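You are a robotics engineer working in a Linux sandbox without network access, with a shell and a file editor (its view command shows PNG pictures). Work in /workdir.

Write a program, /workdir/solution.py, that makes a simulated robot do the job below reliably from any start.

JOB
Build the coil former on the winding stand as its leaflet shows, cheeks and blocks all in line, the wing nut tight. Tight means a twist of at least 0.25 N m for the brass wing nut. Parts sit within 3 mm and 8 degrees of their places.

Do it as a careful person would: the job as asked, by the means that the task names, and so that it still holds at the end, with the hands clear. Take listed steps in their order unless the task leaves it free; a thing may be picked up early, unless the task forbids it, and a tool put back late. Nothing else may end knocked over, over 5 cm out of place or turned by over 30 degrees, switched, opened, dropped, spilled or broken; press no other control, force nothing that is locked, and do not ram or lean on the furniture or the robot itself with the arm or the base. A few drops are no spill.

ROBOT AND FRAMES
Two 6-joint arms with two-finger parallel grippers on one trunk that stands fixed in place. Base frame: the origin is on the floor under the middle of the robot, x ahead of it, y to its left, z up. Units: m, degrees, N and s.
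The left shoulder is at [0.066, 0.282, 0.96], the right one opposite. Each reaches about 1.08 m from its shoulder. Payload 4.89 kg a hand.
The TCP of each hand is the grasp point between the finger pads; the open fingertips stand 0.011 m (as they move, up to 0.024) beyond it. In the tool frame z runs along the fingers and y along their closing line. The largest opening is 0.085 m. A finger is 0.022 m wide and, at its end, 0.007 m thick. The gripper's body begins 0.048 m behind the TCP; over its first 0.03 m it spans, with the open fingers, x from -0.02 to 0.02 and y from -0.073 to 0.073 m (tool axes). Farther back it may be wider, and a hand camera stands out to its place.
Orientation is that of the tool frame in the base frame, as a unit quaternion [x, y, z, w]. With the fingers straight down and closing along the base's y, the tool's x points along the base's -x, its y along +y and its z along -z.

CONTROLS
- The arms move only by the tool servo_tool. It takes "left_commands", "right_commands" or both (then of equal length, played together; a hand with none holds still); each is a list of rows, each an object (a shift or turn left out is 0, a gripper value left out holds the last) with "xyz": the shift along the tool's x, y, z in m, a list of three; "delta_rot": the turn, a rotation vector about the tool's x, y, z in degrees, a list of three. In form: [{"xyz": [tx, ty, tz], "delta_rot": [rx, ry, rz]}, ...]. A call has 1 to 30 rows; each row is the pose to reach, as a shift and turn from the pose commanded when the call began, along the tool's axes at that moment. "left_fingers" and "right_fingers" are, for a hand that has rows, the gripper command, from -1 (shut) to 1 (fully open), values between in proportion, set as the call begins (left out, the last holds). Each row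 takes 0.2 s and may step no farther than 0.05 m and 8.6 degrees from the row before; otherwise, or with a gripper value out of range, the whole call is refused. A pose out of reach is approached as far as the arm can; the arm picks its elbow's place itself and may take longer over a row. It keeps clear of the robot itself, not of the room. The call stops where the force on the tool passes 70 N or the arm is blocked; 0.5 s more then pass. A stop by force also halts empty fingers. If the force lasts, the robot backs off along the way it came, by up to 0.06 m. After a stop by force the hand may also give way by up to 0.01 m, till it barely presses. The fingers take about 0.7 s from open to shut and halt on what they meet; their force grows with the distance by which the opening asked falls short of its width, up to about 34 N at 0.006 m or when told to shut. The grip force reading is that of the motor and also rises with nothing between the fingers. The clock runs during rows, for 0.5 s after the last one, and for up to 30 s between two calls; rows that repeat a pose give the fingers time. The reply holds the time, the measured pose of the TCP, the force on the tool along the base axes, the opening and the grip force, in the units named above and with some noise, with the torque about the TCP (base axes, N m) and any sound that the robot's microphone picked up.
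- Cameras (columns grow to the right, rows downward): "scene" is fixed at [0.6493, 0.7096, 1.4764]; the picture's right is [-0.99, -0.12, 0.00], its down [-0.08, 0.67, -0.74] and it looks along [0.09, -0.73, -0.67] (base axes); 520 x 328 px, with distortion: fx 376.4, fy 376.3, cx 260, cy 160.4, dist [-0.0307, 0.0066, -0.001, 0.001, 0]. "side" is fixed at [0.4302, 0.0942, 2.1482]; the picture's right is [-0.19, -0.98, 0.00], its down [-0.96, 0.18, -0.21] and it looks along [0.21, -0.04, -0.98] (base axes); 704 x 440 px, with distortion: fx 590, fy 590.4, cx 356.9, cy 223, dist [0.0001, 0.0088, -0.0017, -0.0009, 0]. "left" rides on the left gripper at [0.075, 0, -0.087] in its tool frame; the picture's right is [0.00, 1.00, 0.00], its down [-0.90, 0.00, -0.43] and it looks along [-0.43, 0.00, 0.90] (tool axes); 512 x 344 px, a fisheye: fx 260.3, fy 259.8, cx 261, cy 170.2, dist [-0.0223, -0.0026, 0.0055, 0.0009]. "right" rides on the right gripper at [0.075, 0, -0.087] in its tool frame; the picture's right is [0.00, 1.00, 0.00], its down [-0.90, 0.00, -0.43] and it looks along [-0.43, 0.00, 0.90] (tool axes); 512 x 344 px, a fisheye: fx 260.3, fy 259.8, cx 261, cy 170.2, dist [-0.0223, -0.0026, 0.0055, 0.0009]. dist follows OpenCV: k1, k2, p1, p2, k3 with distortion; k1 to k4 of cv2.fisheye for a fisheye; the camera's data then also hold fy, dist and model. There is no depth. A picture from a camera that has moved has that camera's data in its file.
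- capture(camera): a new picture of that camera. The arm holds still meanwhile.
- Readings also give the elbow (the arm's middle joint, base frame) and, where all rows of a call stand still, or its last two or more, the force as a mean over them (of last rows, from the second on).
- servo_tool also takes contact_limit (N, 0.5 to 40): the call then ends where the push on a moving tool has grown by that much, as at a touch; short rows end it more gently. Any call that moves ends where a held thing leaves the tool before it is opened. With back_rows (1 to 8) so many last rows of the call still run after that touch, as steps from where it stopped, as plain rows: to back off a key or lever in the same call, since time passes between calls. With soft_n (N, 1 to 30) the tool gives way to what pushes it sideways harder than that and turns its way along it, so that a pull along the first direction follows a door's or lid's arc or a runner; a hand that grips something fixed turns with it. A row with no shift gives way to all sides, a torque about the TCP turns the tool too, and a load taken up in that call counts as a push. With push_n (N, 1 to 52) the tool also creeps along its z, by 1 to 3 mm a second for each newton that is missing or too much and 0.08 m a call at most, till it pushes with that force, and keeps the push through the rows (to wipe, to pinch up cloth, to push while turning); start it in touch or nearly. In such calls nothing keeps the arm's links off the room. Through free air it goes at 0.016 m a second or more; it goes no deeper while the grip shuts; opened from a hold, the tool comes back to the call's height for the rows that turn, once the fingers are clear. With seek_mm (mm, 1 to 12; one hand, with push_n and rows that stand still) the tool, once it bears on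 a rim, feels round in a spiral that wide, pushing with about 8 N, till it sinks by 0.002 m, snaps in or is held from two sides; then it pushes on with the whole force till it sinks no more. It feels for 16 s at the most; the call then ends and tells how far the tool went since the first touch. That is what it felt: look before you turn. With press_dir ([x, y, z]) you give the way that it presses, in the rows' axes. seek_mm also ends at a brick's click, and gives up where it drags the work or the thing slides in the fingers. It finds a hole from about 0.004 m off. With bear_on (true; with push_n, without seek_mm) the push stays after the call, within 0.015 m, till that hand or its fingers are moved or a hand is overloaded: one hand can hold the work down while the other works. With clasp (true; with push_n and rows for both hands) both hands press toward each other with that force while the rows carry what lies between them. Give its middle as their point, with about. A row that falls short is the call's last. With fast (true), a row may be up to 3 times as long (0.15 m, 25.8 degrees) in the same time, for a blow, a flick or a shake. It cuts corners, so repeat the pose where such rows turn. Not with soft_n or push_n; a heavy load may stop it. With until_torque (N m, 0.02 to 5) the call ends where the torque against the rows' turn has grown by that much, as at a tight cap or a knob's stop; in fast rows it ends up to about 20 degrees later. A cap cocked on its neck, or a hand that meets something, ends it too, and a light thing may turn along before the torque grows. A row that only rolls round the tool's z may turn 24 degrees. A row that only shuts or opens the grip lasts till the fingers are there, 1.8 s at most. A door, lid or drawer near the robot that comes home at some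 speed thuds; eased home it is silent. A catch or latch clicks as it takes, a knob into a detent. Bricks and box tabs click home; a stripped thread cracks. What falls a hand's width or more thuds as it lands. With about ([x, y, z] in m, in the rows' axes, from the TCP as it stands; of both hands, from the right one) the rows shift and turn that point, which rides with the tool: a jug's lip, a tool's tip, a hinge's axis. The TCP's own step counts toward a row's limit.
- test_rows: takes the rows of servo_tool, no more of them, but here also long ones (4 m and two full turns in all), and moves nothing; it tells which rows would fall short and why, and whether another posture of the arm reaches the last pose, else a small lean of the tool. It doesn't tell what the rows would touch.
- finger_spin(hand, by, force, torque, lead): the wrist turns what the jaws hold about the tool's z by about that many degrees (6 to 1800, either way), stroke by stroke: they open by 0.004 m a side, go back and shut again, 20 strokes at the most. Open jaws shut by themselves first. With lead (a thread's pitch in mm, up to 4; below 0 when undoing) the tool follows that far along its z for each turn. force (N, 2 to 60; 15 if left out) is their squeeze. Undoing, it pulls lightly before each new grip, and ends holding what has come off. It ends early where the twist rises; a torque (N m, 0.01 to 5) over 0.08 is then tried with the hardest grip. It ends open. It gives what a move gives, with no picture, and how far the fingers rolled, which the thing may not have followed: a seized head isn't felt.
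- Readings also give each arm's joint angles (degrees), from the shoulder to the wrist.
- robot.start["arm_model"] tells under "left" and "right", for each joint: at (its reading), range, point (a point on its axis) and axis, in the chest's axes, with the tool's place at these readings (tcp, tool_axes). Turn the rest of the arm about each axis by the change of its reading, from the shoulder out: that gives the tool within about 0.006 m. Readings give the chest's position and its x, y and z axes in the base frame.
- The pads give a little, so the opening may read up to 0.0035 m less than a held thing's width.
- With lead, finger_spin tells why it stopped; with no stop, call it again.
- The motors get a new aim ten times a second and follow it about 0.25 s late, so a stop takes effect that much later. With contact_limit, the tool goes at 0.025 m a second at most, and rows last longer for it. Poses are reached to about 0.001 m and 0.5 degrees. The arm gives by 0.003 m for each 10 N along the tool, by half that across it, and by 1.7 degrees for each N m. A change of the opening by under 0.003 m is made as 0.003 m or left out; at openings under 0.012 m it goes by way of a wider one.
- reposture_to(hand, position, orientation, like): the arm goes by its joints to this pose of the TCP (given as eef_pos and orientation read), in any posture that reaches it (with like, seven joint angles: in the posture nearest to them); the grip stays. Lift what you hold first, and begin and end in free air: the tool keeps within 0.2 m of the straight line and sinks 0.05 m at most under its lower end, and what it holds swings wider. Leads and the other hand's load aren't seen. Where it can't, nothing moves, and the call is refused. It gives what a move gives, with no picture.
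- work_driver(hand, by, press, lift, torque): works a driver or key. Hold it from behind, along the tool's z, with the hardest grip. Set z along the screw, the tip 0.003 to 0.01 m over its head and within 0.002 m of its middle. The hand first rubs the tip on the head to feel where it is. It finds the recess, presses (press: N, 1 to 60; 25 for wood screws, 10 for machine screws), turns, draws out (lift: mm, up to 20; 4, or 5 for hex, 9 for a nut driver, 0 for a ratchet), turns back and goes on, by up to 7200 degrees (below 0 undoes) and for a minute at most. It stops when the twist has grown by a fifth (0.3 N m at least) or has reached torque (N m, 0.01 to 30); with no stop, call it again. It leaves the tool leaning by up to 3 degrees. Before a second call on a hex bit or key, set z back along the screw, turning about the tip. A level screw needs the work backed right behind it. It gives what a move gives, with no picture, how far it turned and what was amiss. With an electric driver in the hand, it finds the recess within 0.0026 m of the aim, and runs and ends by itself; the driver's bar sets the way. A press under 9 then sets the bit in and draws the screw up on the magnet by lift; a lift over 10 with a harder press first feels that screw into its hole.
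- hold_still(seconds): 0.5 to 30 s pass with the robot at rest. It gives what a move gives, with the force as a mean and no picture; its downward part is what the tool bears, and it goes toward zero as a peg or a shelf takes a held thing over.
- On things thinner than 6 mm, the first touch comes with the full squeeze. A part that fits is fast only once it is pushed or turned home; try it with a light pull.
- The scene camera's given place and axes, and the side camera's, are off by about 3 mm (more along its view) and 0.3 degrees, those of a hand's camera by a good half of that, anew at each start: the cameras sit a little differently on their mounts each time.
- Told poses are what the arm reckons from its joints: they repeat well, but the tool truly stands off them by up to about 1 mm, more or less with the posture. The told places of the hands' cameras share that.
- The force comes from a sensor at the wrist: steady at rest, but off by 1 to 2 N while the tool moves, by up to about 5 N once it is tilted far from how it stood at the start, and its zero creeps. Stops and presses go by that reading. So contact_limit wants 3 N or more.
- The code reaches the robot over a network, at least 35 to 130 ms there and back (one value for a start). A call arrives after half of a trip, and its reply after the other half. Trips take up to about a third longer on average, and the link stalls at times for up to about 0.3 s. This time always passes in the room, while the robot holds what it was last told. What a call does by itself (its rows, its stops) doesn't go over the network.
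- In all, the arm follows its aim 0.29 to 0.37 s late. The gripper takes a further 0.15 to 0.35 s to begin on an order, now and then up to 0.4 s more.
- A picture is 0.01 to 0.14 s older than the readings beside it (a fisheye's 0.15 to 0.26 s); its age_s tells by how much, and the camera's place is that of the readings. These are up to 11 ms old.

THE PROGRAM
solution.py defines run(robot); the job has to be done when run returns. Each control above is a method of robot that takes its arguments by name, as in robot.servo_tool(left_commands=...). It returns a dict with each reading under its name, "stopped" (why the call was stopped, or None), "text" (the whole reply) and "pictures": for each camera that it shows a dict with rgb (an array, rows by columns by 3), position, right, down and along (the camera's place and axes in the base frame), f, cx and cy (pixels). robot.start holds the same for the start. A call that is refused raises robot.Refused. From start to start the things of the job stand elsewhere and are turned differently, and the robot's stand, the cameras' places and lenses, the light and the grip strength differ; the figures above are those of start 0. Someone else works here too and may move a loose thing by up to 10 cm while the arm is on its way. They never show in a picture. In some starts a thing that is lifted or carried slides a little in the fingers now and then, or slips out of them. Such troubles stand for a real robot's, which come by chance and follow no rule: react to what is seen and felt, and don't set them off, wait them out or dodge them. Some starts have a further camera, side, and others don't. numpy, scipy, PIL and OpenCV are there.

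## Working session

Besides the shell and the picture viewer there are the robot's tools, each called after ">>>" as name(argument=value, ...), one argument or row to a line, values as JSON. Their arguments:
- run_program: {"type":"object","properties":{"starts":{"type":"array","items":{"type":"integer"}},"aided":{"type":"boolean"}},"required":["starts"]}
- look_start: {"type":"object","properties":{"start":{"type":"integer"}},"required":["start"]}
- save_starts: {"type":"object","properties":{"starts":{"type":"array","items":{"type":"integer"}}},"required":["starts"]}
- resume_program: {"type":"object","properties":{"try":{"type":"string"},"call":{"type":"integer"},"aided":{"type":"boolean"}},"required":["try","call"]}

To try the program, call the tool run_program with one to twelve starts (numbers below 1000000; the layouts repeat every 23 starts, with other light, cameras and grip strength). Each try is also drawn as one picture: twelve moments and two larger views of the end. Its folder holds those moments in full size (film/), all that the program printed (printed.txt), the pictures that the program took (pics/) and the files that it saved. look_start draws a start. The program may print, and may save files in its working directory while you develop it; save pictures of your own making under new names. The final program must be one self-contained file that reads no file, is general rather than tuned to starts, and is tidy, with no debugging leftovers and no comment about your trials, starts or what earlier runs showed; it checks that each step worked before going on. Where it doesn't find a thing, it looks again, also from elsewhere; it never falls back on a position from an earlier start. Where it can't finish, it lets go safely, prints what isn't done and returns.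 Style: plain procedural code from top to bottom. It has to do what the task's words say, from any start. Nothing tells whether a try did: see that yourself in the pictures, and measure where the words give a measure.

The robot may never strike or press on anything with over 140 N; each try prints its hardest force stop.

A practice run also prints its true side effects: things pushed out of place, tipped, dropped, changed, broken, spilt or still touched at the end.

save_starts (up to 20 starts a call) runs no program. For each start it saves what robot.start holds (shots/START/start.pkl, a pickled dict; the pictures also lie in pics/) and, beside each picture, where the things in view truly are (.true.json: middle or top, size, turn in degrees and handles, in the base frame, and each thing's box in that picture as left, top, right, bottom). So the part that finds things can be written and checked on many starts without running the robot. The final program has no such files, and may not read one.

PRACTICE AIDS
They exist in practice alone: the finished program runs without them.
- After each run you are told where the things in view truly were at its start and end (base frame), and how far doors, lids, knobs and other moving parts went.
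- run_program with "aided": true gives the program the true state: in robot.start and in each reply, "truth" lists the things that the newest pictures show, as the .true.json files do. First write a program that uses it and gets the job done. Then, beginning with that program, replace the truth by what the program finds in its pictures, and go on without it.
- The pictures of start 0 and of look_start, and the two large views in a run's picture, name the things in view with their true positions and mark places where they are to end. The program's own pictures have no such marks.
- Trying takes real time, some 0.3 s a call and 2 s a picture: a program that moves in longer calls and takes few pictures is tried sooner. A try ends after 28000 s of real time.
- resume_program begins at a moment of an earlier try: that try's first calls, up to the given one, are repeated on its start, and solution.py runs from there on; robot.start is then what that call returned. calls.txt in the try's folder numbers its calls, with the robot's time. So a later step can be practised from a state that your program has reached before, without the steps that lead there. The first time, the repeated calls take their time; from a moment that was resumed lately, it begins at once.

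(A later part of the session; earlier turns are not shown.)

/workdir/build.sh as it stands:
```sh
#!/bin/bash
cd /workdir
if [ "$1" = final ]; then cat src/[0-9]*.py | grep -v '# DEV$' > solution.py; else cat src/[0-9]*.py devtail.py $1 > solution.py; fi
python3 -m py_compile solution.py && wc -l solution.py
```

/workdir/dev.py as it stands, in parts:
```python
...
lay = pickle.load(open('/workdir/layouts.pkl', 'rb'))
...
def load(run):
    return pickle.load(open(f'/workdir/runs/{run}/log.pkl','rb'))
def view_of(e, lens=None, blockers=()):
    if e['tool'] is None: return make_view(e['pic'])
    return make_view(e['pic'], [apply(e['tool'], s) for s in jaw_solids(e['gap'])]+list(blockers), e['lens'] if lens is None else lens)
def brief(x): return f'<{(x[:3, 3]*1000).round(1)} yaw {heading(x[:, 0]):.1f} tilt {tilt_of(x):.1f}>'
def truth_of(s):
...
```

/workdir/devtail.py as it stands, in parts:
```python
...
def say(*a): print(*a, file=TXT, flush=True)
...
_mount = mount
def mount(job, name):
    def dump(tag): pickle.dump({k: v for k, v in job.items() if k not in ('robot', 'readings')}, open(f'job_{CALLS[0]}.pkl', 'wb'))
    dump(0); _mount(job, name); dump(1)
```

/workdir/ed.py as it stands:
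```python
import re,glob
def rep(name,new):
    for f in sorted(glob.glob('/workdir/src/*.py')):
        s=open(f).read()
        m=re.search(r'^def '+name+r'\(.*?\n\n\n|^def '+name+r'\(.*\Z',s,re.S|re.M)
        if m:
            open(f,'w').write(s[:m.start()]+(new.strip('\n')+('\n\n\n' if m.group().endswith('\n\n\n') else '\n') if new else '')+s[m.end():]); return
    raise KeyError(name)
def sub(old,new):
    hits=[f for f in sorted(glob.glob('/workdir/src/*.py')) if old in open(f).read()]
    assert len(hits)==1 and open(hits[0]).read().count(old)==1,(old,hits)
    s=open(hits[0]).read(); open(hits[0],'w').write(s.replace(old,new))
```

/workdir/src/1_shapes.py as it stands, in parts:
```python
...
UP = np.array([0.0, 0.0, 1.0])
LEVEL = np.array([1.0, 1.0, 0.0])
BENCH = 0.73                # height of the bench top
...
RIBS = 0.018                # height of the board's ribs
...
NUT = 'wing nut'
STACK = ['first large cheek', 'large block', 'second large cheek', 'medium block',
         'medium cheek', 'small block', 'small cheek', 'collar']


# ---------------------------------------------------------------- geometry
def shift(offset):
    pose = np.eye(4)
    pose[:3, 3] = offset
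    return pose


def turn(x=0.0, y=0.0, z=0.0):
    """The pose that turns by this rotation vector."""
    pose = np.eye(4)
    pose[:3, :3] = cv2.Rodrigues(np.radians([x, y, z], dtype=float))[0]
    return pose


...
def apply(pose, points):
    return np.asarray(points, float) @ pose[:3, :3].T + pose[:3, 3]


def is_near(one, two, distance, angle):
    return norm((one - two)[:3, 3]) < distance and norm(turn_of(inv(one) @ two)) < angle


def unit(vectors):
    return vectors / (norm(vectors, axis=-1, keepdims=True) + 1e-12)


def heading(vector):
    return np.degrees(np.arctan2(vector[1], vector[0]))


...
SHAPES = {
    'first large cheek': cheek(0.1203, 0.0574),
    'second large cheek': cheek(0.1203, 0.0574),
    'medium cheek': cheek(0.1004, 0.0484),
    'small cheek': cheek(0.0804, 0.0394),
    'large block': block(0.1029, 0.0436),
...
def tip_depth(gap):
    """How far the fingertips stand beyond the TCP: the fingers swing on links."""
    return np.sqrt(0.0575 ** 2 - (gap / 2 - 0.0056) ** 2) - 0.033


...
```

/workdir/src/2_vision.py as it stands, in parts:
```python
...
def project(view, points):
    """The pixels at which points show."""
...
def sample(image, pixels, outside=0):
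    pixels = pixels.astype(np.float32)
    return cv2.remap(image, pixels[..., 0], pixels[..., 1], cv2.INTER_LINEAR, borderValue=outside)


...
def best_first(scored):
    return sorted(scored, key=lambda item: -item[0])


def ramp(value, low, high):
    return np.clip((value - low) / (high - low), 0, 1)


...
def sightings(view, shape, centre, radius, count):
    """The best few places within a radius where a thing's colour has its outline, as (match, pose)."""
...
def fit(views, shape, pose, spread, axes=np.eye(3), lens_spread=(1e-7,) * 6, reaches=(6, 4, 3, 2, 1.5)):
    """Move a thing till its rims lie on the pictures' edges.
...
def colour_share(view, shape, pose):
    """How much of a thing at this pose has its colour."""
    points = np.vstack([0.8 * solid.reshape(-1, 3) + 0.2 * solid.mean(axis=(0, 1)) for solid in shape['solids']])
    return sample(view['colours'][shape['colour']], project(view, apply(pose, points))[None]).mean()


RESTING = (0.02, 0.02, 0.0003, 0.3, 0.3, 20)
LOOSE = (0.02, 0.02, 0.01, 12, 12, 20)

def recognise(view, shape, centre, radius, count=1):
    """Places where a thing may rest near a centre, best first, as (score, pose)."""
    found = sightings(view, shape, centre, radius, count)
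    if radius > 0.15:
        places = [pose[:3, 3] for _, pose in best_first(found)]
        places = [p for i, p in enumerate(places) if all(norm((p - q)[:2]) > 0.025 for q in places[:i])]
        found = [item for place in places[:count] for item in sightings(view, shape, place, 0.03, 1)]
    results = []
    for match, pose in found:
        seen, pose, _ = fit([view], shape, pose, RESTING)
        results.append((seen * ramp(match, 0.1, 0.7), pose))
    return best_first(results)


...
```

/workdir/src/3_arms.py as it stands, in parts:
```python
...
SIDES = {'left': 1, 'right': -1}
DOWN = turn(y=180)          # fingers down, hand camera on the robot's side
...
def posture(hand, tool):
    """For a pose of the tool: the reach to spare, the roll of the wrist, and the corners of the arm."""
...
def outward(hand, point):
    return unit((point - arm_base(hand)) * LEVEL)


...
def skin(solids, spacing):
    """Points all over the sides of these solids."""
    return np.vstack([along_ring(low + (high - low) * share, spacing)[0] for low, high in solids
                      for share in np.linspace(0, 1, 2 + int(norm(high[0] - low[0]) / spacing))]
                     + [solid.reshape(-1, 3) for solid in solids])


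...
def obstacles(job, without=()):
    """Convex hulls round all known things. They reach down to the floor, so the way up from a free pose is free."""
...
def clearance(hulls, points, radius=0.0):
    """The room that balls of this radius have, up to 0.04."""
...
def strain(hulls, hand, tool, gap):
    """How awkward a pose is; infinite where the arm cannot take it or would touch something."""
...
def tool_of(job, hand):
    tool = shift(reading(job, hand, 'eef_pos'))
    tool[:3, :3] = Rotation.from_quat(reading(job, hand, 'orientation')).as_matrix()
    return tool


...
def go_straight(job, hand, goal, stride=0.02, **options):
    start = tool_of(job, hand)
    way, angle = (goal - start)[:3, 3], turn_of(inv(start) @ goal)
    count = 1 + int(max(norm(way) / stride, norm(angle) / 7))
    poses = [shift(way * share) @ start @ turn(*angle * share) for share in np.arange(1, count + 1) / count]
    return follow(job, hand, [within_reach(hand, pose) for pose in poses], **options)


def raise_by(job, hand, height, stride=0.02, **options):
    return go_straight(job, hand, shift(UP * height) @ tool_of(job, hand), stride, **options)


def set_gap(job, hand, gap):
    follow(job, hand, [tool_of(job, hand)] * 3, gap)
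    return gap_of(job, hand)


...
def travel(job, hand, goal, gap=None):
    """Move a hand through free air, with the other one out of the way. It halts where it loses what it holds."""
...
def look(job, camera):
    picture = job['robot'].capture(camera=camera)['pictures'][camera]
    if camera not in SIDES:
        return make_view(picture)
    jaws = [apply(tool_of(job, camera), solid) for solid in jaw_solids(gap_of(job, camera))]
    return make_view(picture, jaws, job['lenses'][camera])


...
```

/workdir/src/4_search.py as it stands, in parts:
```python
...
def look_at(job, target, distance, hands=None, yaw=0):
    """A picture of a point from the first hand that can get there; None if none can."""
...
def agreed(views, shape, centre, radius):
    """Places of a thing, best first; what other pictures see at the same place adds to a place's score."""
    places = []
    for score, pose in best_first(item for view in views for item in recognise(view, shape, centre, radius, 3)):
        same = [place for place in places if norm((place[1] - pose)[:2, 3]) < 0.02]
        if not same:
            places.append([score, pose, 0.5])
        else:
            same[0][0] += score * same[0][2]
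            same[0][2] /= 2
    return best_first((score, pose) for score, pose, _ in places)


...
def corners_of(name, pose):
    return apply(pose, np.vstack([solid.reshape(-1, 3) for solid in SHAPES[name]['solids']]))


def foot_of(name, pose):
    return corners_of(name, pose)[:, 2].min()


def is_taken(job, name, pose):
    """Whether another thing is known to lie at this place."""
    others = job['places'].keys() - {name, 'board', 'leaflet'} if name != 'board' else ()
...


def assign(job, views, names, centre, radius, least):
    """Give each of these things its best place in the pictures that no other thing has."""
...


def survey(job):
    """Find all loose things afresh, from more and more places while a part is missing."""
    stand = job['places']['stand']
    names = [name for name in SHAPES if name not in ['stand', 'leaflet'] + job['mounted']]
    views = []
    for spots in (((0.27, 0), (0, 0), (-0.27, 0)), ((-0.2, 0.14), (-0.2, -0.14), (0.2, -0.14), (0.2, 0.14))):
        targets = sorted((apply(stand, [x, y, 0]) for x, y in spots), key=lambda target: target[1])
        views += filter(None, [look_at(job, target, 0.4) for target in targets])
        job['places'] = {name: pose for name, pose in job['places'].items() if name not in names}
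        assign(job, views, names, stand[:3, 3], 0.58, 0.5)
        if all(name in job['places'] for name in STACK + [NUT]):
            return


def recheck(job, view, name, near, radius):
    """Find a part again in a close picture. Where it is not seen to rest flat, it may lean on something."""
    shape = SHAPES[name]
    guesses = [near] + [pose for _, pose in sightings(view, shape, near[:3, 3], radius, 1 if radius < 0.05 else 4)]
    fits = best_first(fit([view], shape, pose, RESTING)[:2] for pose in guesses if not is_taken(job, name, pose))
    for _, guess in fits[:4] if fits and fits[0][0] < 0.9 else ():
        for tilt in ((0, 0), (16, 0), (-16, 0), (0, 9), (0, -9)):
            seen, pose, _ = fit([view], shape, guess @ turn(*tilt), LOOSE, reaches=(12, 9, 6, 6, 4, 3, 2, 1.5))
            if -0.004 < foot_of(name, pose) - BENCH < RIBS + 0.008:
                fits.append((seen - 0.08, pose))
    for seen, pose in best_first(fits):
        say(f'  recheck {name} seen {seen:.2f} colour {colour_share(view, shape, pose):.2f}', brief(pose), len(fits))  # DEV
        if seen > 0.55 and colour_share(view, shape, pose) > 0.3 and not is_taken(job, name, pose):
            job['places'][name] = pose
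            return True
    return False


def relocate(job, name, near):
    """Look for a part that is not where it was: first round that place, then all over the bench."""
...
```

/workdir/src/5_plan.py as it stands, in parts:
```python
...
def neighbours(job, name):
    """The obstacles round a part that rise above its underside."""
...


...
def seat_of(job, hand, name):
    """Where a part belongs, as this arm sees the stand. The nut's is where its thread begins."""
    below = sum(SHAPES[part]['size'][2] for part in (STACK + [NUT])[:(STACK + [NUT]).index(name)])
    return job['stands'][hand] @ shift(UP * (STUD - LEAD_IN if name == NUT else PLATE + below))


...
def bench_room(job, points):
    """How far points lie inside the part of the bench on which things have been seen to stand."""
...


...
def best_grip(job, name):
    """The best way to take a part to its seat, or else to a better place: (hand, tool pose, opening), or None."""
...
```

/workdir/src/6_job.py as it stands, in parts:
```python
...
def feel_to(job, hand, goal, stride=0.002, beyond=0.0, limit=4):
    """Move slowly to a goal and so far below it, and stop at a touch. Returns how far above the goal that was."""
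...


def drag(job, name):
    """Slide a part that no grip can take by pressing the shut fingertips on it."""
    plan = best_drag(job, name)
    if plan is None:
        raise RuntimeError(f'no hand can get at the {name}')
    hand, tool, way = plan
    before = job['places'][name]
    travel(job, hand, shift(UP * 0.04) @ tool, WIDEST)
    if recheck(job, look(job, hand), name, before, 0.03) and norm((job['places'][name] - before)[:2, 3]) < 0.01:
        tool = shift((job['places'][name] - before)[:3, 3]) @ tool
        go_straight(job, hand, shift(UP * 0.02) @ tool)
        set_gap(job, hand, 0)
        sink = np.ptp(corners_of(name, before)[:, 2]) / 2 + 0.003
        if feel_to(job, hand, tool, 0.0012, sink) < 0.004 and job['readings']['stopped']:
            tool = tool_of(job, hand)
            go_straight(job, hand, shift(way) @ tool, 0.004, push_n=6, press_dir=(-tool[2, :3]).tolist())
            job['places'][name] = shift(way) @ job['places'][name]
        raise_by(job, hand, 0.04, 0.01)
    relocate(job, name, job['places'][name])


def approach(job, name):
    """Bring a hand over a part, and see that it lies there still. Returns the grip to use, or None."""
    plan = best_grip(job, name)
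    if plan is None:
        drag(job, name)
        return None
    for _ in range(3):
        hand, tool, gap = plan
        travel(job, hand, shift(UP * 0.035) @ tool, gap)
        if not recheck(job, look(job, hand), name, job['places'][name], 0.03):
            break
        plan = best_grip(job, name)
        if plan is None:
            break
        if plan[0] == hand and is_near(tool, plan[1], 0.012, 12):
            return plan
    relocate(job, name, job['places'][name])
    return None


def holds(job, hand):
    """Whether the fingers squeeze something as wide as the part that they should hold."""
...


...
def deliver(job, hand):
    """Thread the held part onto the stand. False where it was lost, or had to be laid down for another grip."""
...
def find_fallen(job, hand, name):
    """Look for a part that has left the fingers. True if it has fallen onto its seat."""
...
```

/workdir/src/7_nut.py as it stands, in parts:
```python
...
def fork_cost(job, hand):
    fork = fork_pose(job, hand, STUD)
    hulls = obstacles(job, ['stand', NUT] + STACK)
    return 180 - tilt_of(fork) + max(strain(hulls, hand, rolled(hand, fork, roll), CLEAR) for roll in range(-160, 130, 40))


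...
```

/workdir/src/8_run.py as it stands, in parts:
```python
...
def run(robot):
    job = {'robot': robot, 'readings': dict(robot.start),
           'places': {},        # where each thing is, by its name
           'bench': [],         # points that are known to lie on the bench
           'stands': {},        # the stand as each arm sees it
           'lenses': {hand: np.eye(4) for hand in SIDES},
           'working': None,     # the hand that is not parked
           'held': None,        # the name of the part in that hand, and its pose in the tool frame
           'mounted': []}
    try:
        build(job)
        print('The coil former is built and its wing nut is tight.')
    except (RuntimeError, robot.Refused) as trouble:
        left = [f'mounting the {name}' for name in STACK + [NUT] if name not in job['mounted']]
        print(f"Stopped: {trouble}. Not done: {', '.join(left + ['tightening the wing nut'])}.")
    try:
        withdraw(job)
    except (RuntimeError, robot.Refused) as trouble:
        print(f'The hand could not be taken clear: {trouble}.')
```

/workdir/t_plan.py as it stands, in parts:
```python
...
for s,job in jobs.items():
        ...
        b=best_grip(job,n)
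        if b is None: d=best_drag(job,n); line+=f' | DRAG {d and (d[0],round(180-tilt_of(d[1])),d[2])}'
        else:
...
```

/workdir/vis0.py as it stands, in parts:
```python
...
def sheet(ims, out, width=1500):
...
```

```bash
cd /workdir && python3 - <<'E'
from ed import *
sub("RESTING = (0.02, 0.02, 0.0003, 0.3, 0.3, 20)","RESTING = (0.02, 0.02, 0.0001, 0.1, 0.1, 20)")
sub("""                fits.append((seen - 0.08, pose))
    for seen""","""                fits.append((seen - 0.08, guess if is_near(guess, pose, 0.0045, 4.5) else pose))
    for seen""")
rep('best_drag','''
def drag_ways(job, name):
    """Shifts along which a part is free to slide, as (gain, shift): to more room, and off what it leans on."""
    pose, hulls = job['places'][name], neighbours(job, name)
    body = apply(pose, skin(SHAPES[name]['solids'], 0.008))
    downhill = pose[:3, 2] * LEVEL * (name != NUT)
    for yaw, length in itertools.product(range(0, 360, 15), (0.04, 0.08)):
        way = turn(z=heading(pose[:, 0]) + yaw)[:3, 0] * length
        rooms = [clearance(hulls, body + way * share) for share in np.linspace(0, 1, 9)]
        if min(rooms[1:]) >= min(rooms[0] - 0.002, 0.006) and bench_room(job, pose[:3, 3] + way) > 0:
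            helps = best_grip(dict(job, places={**job['places'], name: shift(way) @ pose}), name) is not None
            room = clearance(hulls, (body + way) * LEVEL + UP * BENCH)
            yield 3 * helps + 60 * room + 3 * unit(way) @ downhill, way


def best_drag(job, name):
    """How shut fingertips can best slide a part to where it can be taken: (hand, tool pose, shift), or None."""
    pose, hulls, ways = job['places'][name], neighbours(job, name), list(drag_ways(job, name))
    top = np.r_[apply(pose, UP * 0.005)[:2], corners_of(name, pose)[:, 2].max()]
    least, best = np.inf, None
    for hand, yaw, lean in itertools.product(SIDES, range(0, 360, 20), (0, 20, -20, 40, -40, -50)):
        tool = shift(top) @ turn(z=yaw) @ turn(y=-lean) @ DOWN @ shift([-0.011 * np.sign(lean), 0, -tip_depth(0)])
        cost = abs(lean) / 40 + abs(posture(hand, tool)[1]) / 500 + strain(hulls, hand, tool, 0)
        for gain, way in best_first((gain - 20 * way @ outward(hand, top), way) for gain, way in ways):
            if cost - gain < least and all(strain(hulls, hand, shift(way * share) @ tool, 0) < 3 for share in (0.5, 1)):
                least, best = cost - gain, (hand, tool, way)
    return best
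''')
rep('mount','''
def mount(job, name):
    """Bring a part to its seat on the stand. One that no grip takes is first slid to a better place."""
    misses = 0
    for _ in range(16):
        if name not in job['places']:
            survey(job)
        if name not in job['places']:
            raise RuntimeError(f'the {name} is nowhere to be seen')
        plan = best_grip(job, name) if misses < 3 else None
        if plan is None:
            drag(job, name)
        hand = pick(job, name, plan) if plan else None
        misses = misses + 1 if plan and not hand else 0
        if not hand:
            relocate(job, name, job['places'][name])
        elif deliver(job, hand) or name not in job['places'] and find_fallen(job, hand, name):
            job['mounted'].append(name)
            return
    raise RuntimeError(f'the {name} would not go onto the stand')
''')
sub("""        raise_by(job, hand, 0.04, 0.01)
    relocate(job, name, job['places'][name])

""","""        raise_by(job, hand, 0.04, 0.01)

""")
rep('approach','''
def approach(job, name, plan):
    """Bring a hand over a part, and see that it lies there still. Returns the corrected plan, or None."""
    for _ in range(3):
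        hand, tool, gap = plan
        travel(job, hand, shift(UP * 0.035) @ tool, gap)
        plan = best_grip(job, name) if recheck(job, look(job, hand), name, job['places'][name], 0.03) else None
        if plan is None or plan[0] == hand and is_near(tool, plan[1], 0.012, 12):
            return plan
    return None
''')
rep('pick','''
def pick(job, name, plan):
    """Take a part. Returns the hand that has lifted it, or None."""
    plan = approach(job, name, plan)
    if plan is None:
        return None
    hand, tool, gap = plan
    go_straight(job, hand, shift(UP * 0.025) @ tool, gap=gap)
    if feel_to(job, hand, tool, 0.003) < 0.004:
        job['held'] = name, inv(tool_of(job, hand)) @ job['places'][name]
        set_gap(job, hand, 0)
        if holds(job, hand):
            job['places'].pop(name)
            raise_by(job, hand, 0.03, 0.008)
            return hand
        job['held'] = None
        set_gap(job, hand, gap)
    raise_by(job, hand, 0.04, 0.01)
    return None
''')
E
./build.sh; (python3 t_plan.py | grep DRAG > v/plan.txt 2>&1 &) ; python3 t_recheck.py 014_start4 | cut -c1-250 | head -16; python3 t_survey.py 009_start0 009_start15 009_start3 010_start20 010_start4 010_start6 010_start8; cat v/plan.txt
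```

```text
1361 solution.py
014_start4 19 True 0.1   recheck first large cheek seen 0.99 colour 1.00 <[767.  103.6 748.1] yaw -2.3 tilt 0.1> 4
014_start4 21 True 0.3   recheck large block seen 0.91 colour 1.00 <[ 684.8 -244.   730.1] yaw 62.6 tilt 0.0> 17
014_start4 23 True 0.4   recheck second large cheek seen 0.90 colour 1.00 <[927.5 208.2 748. ] yaw -3.5 tilt 0.1> 23
014_start4 25 False 0.1 ['  recheck medium block seen 0.05 colour 0.00 <[ 964.2 -271.9  730.1] yaw 86.4 tilt 0.1> 3', '  recheck medium block seen -0.02 colour 0.00 <[ 964.2 -271.9  730.1] yaw 86.4 tilt 0.1> 3']
014_start4 26 True 0.1   recheck medium block seen 0.90 colour 1.00 <[ 903.2 -240.   730. ] yaw 82.2 tilt 0.0> 3
014_start4 27 True 0.3   recheck medium block seen 0.91 colour 1.00 <[ 903.3 -240.8  730. ] yaw 81.5 tilt 0.0> 15
014_start4 29 True 0.1   recheck medium cheek seen 0.97 colour 1.00 <[771.  213.1 748.2] yaw -0.4 tilt 0.1> 4
014_start4 33 True 0.4   recheck medium cheek seen 0.78 colour 1.00 <[770.7 250.7 737. ] yaw -2.1 tilt 0.0> 24
014_start4 34 True 0.4   recheck medium cheek seen 0.88 colour 1.00 <[769.5 250.5 742.2] yaw -2.4 tilt 3.5> 24
014_start4 35 True 0.4   recheck medium cheek seen 0.73 colour 1.00 <[771.  250.3 738.9] yaw -2.8 tilt 2.0> 24
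014_start4 36 True 0.5   recheck medium cheek seen 0.89 colour 1.00 <[769.5 250.7 743. ] yaw -2.6 tilt 3.7> 24
014_start4 37 True 0.4   recheck medium cheek seen 0.75 colour 1.00 <[770.4 250.8 737. ] yaw -2.4 tilt 0.0> 24
014_start4 38 True 0.4   recheck medium cheek seen 0.90 colour 1.00 <[769.4 250.7 741.4] yaw -2.6 tilt 2.8> 24
014_start4 39 True 0.4   recheck medium cheek seen 0.79 colour 1.00 <[770.9 250.3 737. ] yaw -2.4 tilt 0.0> 24
014_start4 40 True 0.4   recheck medium cheek seen 0.88 colour 1.00 <[768.7 250.8 742.8] yaw -2.2 tilt 3.2> 24
014_start4 41 True 0.4   recheck medium cheek seen 0.74 colour 1.00 <[770.7 250.4 739. ] yaw -2.6 tilt 0.1> 24
009_start0  flc:1.80+1.07/1.00 mc:1.63/1.02 sc:1.82/0.86 lb:1.75/0.91 mb:1.58/0.97 sb:1.08/0.64 c:1.29/1.37 wn:1.21+0.19/0.56 b:1.42/0.31 s:0.93/0.40 bc:0.99/0.64 rc:1.27/0.88 18
009_start15  flc:1.80+1.77/1.16 mc:1.80/1.02 sc:1.88/0.86 lb:1.59/0.57 mb:1.25/0.64 sb:0.49/0.78 c:1.78/1.32 wn:1.17+0.21/0.61 b:1.27/0.35 s:0.75/0.35 bc:0.98/0.64 rc:1.26/0.41 18
009_start3  flc:1.74+1.41/0.90 mc:1.48/0.79 sc:1.53/1.08 lb:1.56/0.68 mb:1.39/1.02 sb:1.26/0.82 c:1.15/0.70 wn:1.22+0.51/0.51 b:0.93/0.35 s:/0.97 bc:/1.43 rc:/1.31 17
010_start20  flc:1.71+1.47/0.92 mc:1.47/1.16 sc:1.82/1.13 lb:1.13/0.91 mb:1.45/0.91 sb:0.89/0.52 c:1.60/0.51 wn:1.31/0.62 b:0.95/0.33 s:/0.97 bc:/0.97 rc:/0.90 18
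010_start4  flc:1.86+1.78/1.15 mc:1.82/1.04 sc:1.86/0.88 lb:1.56/0.84 mb:1.62/0.84 sb:1.43/0.73 c:1.45/0.96 wn:0.94/0.62 b:1.49/0.28 s:1.12/0.31 bc:1.48/0.69 rc:0.75/0.64 18
010_start6  flc:1.83+1.79+0.80/1.06 mc:1.78/1.19 sc:1.85/0.93 lb:1.06/1.01 mb:1.27/0.97 sb:1.23/1.03 c:1.65/1.29 wn:0.81/0.60 b:1.57/0.15 s:1.23/0.38 bc:1.47/0.68 rc:0.95/0.81 18
010_start8  flc:1.87+1.81/0.85 mc:1.86/1.04 sc:1.86/0.88 lb:1.71/0.77 mb:1.26/1.12 sb:1.51/0.52 c:1.37/0.48 wn:1.28/0.47 b:1.54/0.12 s:1.19/0.23 bc:1.48/0.63 rc:0.70/0.66 18
 3  | l -40  -7 0.0 | r -20   9 0.2 | l -30  -5 0.2 | r  30 -11 0.0 | l -30  -5 0.0 | l -30  -8 0.0 | l -30  -5 0.0 | l -30  -9 0.0 | DRAG ('right', 40, array([-0.01, -0.08,  0.  ])) 5
 4  | l  40   7 0.1 | r -30  -8 0.3 | r -30  -5 0.3 | r -30  -8 0.1 | l -30  -5 0.1 | l -30  -8 0.1 | l  30   5 0.1 | DRAG ('left', 50, array([0.03, 0.03, 0.  ])) | r -40  12 0.0 7
 6  | l  40   7 0.1 | r -30  -8 0.4 | l -30  -5 0.3 | DRAG ('right', 0, array([-0.07, -0.04,  0.  ])) | l -30  -5 0.1 | r -30  -8 0.1 | l -30  -5 0.1 | l -30  -9 0.1 | r  40 -12 0.1 7
17  | l  40   7 0.1 | r -30  -8 0.3 | l -30  -5 0.3 | DRAG ('right', 20, array([-0.04, -0.07,  0.  ])) | l -30  -5 0.1 | r -10  -2 0.1 | l  30   5 0.1 | r -30  -9 0.1 | r  40 -12 0.1 4
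```

```bash
cd /workdir && python3 - <<'E'
from ed import *
rep('recheck','''
def recheck(job, view, name, near, radius):
    """Find a part again in a close picture. Where it is not seen to rest flat, it may lean on something."""
    shape = SHAPES[name]
    guesses = [near] + [pose for _, pose in sightings(view, shape, near[:3, 3], radius, 1 if radius < 0.05 else 4)]
    flat = best_first(fit([view], shape, pose, RESTING)[:2] for pose in guesses if not is_taken(job, name, pose))
    fits = list(flat)
    for _, guess in flat[:4] if flat and flat[0][0] < 0.9 else ():
        for tilt in ((0, 0), (16, 0), (-16, 0), (0, 9), (0, -9)):
            seen, pose, _ = fit([view], shape, guess @ turn(*tilt), LOOSE, reaches=(12, 9, 6, 6, 4, 3, 2, 1.5))
            if -0.004 < foot_of(name, pose) - BENCH < RIBS + 0.008:
                fits.append((seen - 0.08, next((rest for _, rest in flat if is_near(rest, pose, 0.005, 5)), pose)))
    for seen, pose in best_first(fits):
        say(f'  recheck {name} seen {seen:.2f} colour {colour_share(view, shape, pose):.2f}', brief(pose), len(fits))  # DEV
        if seen > 0.55 and colour_share(view, shape, pose) > 0.3 and not is_taken(job, name, pose):
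            job['places'][name] = pose
            return True
    return False
''')
rep('recognise','''
def apart(found):
    """Of finds that lie together, only the best."""
    found = best_first(found)
    return [(score, pose) for rank, (score, pose) in enumerate(found)
            if all(norm((pose - better)[:2, 3]) > 0.025 for _, better in found[:rank])]


def recognise(view, shape, centre, radius):
    """The few places within a radius where a thing most likely rests, as (score, pose)."""
    results = []
    for _, rough in apart(sightings(view, shape, centre, radius, 3))[:4]:
        for match, guess in sightings(view, shape, rough[:3, 3], 0.03, 1):
            seen, pose, _ = fit([view], shape, guess, RESTING)
            results.append((seen * ramp(match, 0.1, 0.7), pose))
    return apart(results)
''')
sub("recognise(view, shape, centre, radius, 3)","recognise(view, shape, centre, radius)")
E
cat > t_survey.py <<'E'
exec(open('dev.py').read())
for run in sys.argv[1:]:
    run=os.path.basename(run); L=load(run); tr=truth_of(int(run.split('start')[1]))
    S=[e for e in L if 'survey' in e['who']][:3]
    vs=[view_of(e) for e in S]; st=S[-1]['places']['stand']; line=''; t=time.time()
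    memo={}; _a=agreed if '_a' not in globals() else _a
    def agreed(views,shape,c,r):
        if id(shape) not in memo: memo[id(shape)]=_a(views,shape,c,r)
        return memo[id(shape)]
    job={'places':{k:S[-1]['places'][k] for k in ('stand','leaflet')}}
    names=[n for n in SHAPES if n not in job['places']]
    assign(job,vs,names,st[:3,3],.58,.5)
    bad=[]
    for n in names:
        T=[tr[k] for k in tr if k==n or 'large cheek' in n and 'large cheek' in k]
        if n not in job['places']: bad.append(n+' missing')
        elif min(norm((job['places'][n][:3,3]-q)[:2]) for q in T)>.02: bad.append(n+str(job['places'][n][:2,3]))
        if n in('second large cheek',): continue
        c=agreed(vs,SHAPES[n],st[:3,3],.58)
        ok=[min(norm((p[:3,3]-q)[:2]) for q in T)<.02 for s,p in c]
        free=[s for (s,p),o in zip(c,ok) if not o and not is_taken(job,n,p)]
        line+=f" {''.join(w[0] for w in n.split())}:"+'+'.join(f'{s:.2f}' for (s,p),o in zip(c,ok) if o)+'/'+f"{max([s for (s,p),o in zip(c,ok) if not o]+[0]):.2f}/{max(free+[0]):.2f}".replace('0.','.')
    print(run,line,round(time.time()-t),bad,flush=True)
E
./build.sh; (python3 t_survey.py 009_start0 009_start15 009_start3 010_start20 014_start15 > v/s1.txt &) ; python3 t_survey.py  010_start4 010_start6 010_start8 014_start3 014_start20; sleep 5; cat v/s1.txt
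```

```text
1365 solution.py
010_start4  flc:1.67+1.59/.75/.00 mc:1.45/.87/.68 sc:1.64/.48/.48 lb:1.54/.83/.29 mb:1.56/.76/.31 sb:1.31/.65/.65 c:1.32/.92/.92 wn:0.64/.51/.51 b:1.49/.29/.29 s:1.12/.24/.15 bc:1.48/.72/.72 rc:0.75/.42/.42 23 []
010_start6  flc:1.64+1.43/.78/.25 mc:1.44/1.02/.67 sc:1.62/.69/.69 lb:1.36/.93/.35 mb:1.21/.82/.70 sb:1.16/.90/.90 c:1.56/.82/.82 wn:0.52/.59/.53 b:1.57/.17/.17 s:1.24/.25/.23 bc:1.48/.72/.72 rc:1.32/.81/.31 22 ['wing nut[0.66 0.28]']
010_start8  flc:1.68+1.61/.64/.41 mc:1.45/.91/.61 sc:1.63/.39/.39 lb:1.64/.73/.17 mb:1.14/.82/.34 sb:1.43/.45/.45 c:1.21/.55/.55 wn:1.12/.35/.35 b:1.54/.19/.19 s:1.16/.23/.23 bc:1.48/.68/.68 rc:0.70/.67/.57 23 []
014_start3  flc:1.40+0.95/.55/.26 mc:0.92/.70/.50 sc:1.43/.86/.86 lb:1.41/.62/.56 mb:1.20/.84/.84 sb:0.97/.75/.75 c:0.87/.71/.71 wn:1.04/.46/.46 b:1.05/.32/.32 s:/.97/.97 bc:/.94/.94 rc:/.91/.91 21 ['spool[0.93 0.4 ]', 'blue carton[ 1.12 -0.02]', 'red carton[1.15 0.13]']
014_start20  flc:1.38+0.95/.55/.32 mc:0.92/.77/.69 sc:1.45/.89/.89 lb:0.99/.78/.42 mb:1.55/.76/.68 sb:1.05/.48/.48 c:1.53/.68/.68 wn:1.15/.45/.45 b:1.06/.34/.34 s:/.96/.96 bc:/.93/.93 rc:/.84/.84 21 ['spool[0.93 0.4 ]', 'blue carton[ 1.12 -0.02]', 'red carton[1.15 0.12]']Traceback (most recent call last):
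  File "/workdir/t_survey.py", line 5, in <module>
    vs=[view_of(e) for e in S]; st=S[-1]['places']['stand']; line=''; t=time.time()
                                   ~^^^^
IndexError: list index out of range
```

```bash
cd /workdir && python3 - <<'E'
from dev import *
ims=[]
for r in ('014_start4','014_start20'):
    L=load(r); S=[e for e in L if 'survey' in e['who']][:3]; st=S[-1]['places']['stand']
    xs=np.arange(1.45,0.15,-0.0025); ys=np.arange(0.8,-1.0,-0.0025); X,Y=np.meshgrid(xs,ys,indexing='ij'); P=np.stack([X,Y,np.full_like(X,BENCH)],-1)
    best=np.full(X.shape,9.); im=np.zeros(X.shape+(3,),np.uint8)
    for e in S:
        v=view_of(e); uv=project(v,P); ok=sample(v['clear'].astype(np.float32),uv)>.99; d=norm(P-v['pose'][:3,3],axis=-1)
        m=ok&(d<best); im[m]=sample(v['rgb'],uv)[m]; best[m]=d[m]
    c=(int((0.8-st[1,3])/.0025),int((1.45-st[0,3])/.0025)); cv2.circle(im,c,int(.58/.0025),(255,0,255),1)
    ims.append(im)
sheet(ims,'v/a.png')
R=[]
for s in range(23):
    t=truth_of(s); st=lay[s]; M=turn(z=-(round(st[1]/90)*90-90))
    R+=[apply(M,t[n]-st[0])[:2] for n in STACK+[NUT]]
R=np.array(R); print(R.min(0),R.max(0),norm(R,axis=1).max())
E
```

```text
[-0.21 -0.42] [0.2  0.33] 0.435542190838041
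```

View /workdir/v/a.png

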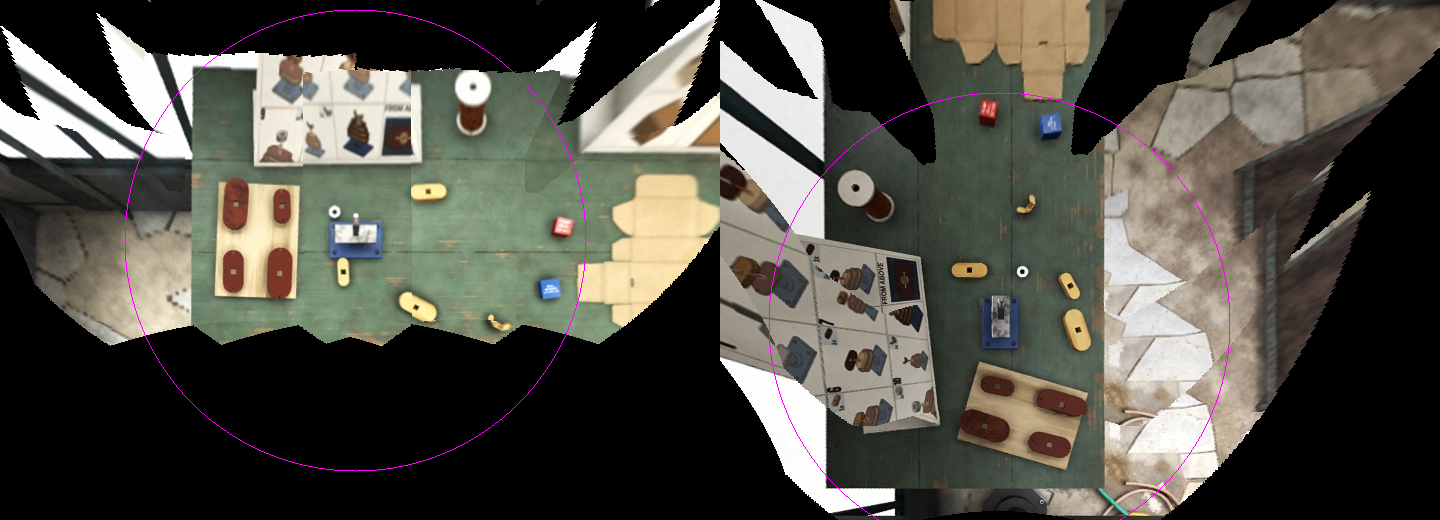

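```bash
cd /workdir && python3 - <<'E'
from ed import *
s=open('src/4_search.py').read()
import re
m=re.search(r'^def recheck\(.*?\n\n\n',s,re.S|re.M); body=m.group()
rep('recheck','')
rep('assign',body+'''
def assign(job, views, names):
    """Give each of these things its best place in the pictures that no other thing has.

    A part counts as found only where it is seen plainly, or seen again from close by.
    """
    centre = job['places']['stand'][:3, 3]
    found = [(score, name, pose) for name in names for score, pose in agreed(views, SHAPES[name], centre, 0.58)]
    for score, name, pose in best_first(found):
        if name in job['places'] or is_taken(job, name, pose):
            continue
        if score > (1.1 if name in PARTS else 0.5):
            job['places'][name] = pose
        elif name in PARTS and score > 0.35:
            view = look_at(job, pose[:3, 3], 0.26)
            if view:
                recheck(job, view, name, pose, 0.03)
''')
rep('survey','''
def survey(job):
    """Find all loose things afresh, from more and more places while a part is missing."""
    middle = shift([-0.07, 0, 0]) @ job['places']['stand']
    names = [name for name in SHAPES if name not in ['stand', 'leaflet'] + job['mounted']]
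    views = []
    for spots in (((0.27, 0), (0, 0), (-0.24, 0)), ((-0.2, 0.14), (-0.2, -0.12), (0.2, -0.12), (0.2, 0.14))):
        targets = sorted((apply(middle, [x, y, 0]) for x, y in spots), key=lambda target: target[1])
        views += filter(None, [look_at(job, target, 0.4) for target in targets])
        job['places'] = {name: pose for name, pose in job['places'].items() if name not in names}
        assign(job, views, names)
        if all(name in job['places'] for name in PARTS):
            return
''')
sub("""'small cheek', 'collar']
""","""'small cheek', 'collar']
PARTS = STACK + [NUT]
""")
sub("for part in (STACK + [NUT])[:(STACK + [NUT]).index(name)])","for part in PARTS[:PARTS.index(name)])")
sub("for name in STACK + [NUT] if name not in job['mounted']","for name in PARTS if name not in job['mounted']")
sub("obstacles(job, ['stand', NUT] + STACK)","obstacles(job, ['stand'] + PARTS)")
E
./build.sh
```

```text
1377 solution.py
```

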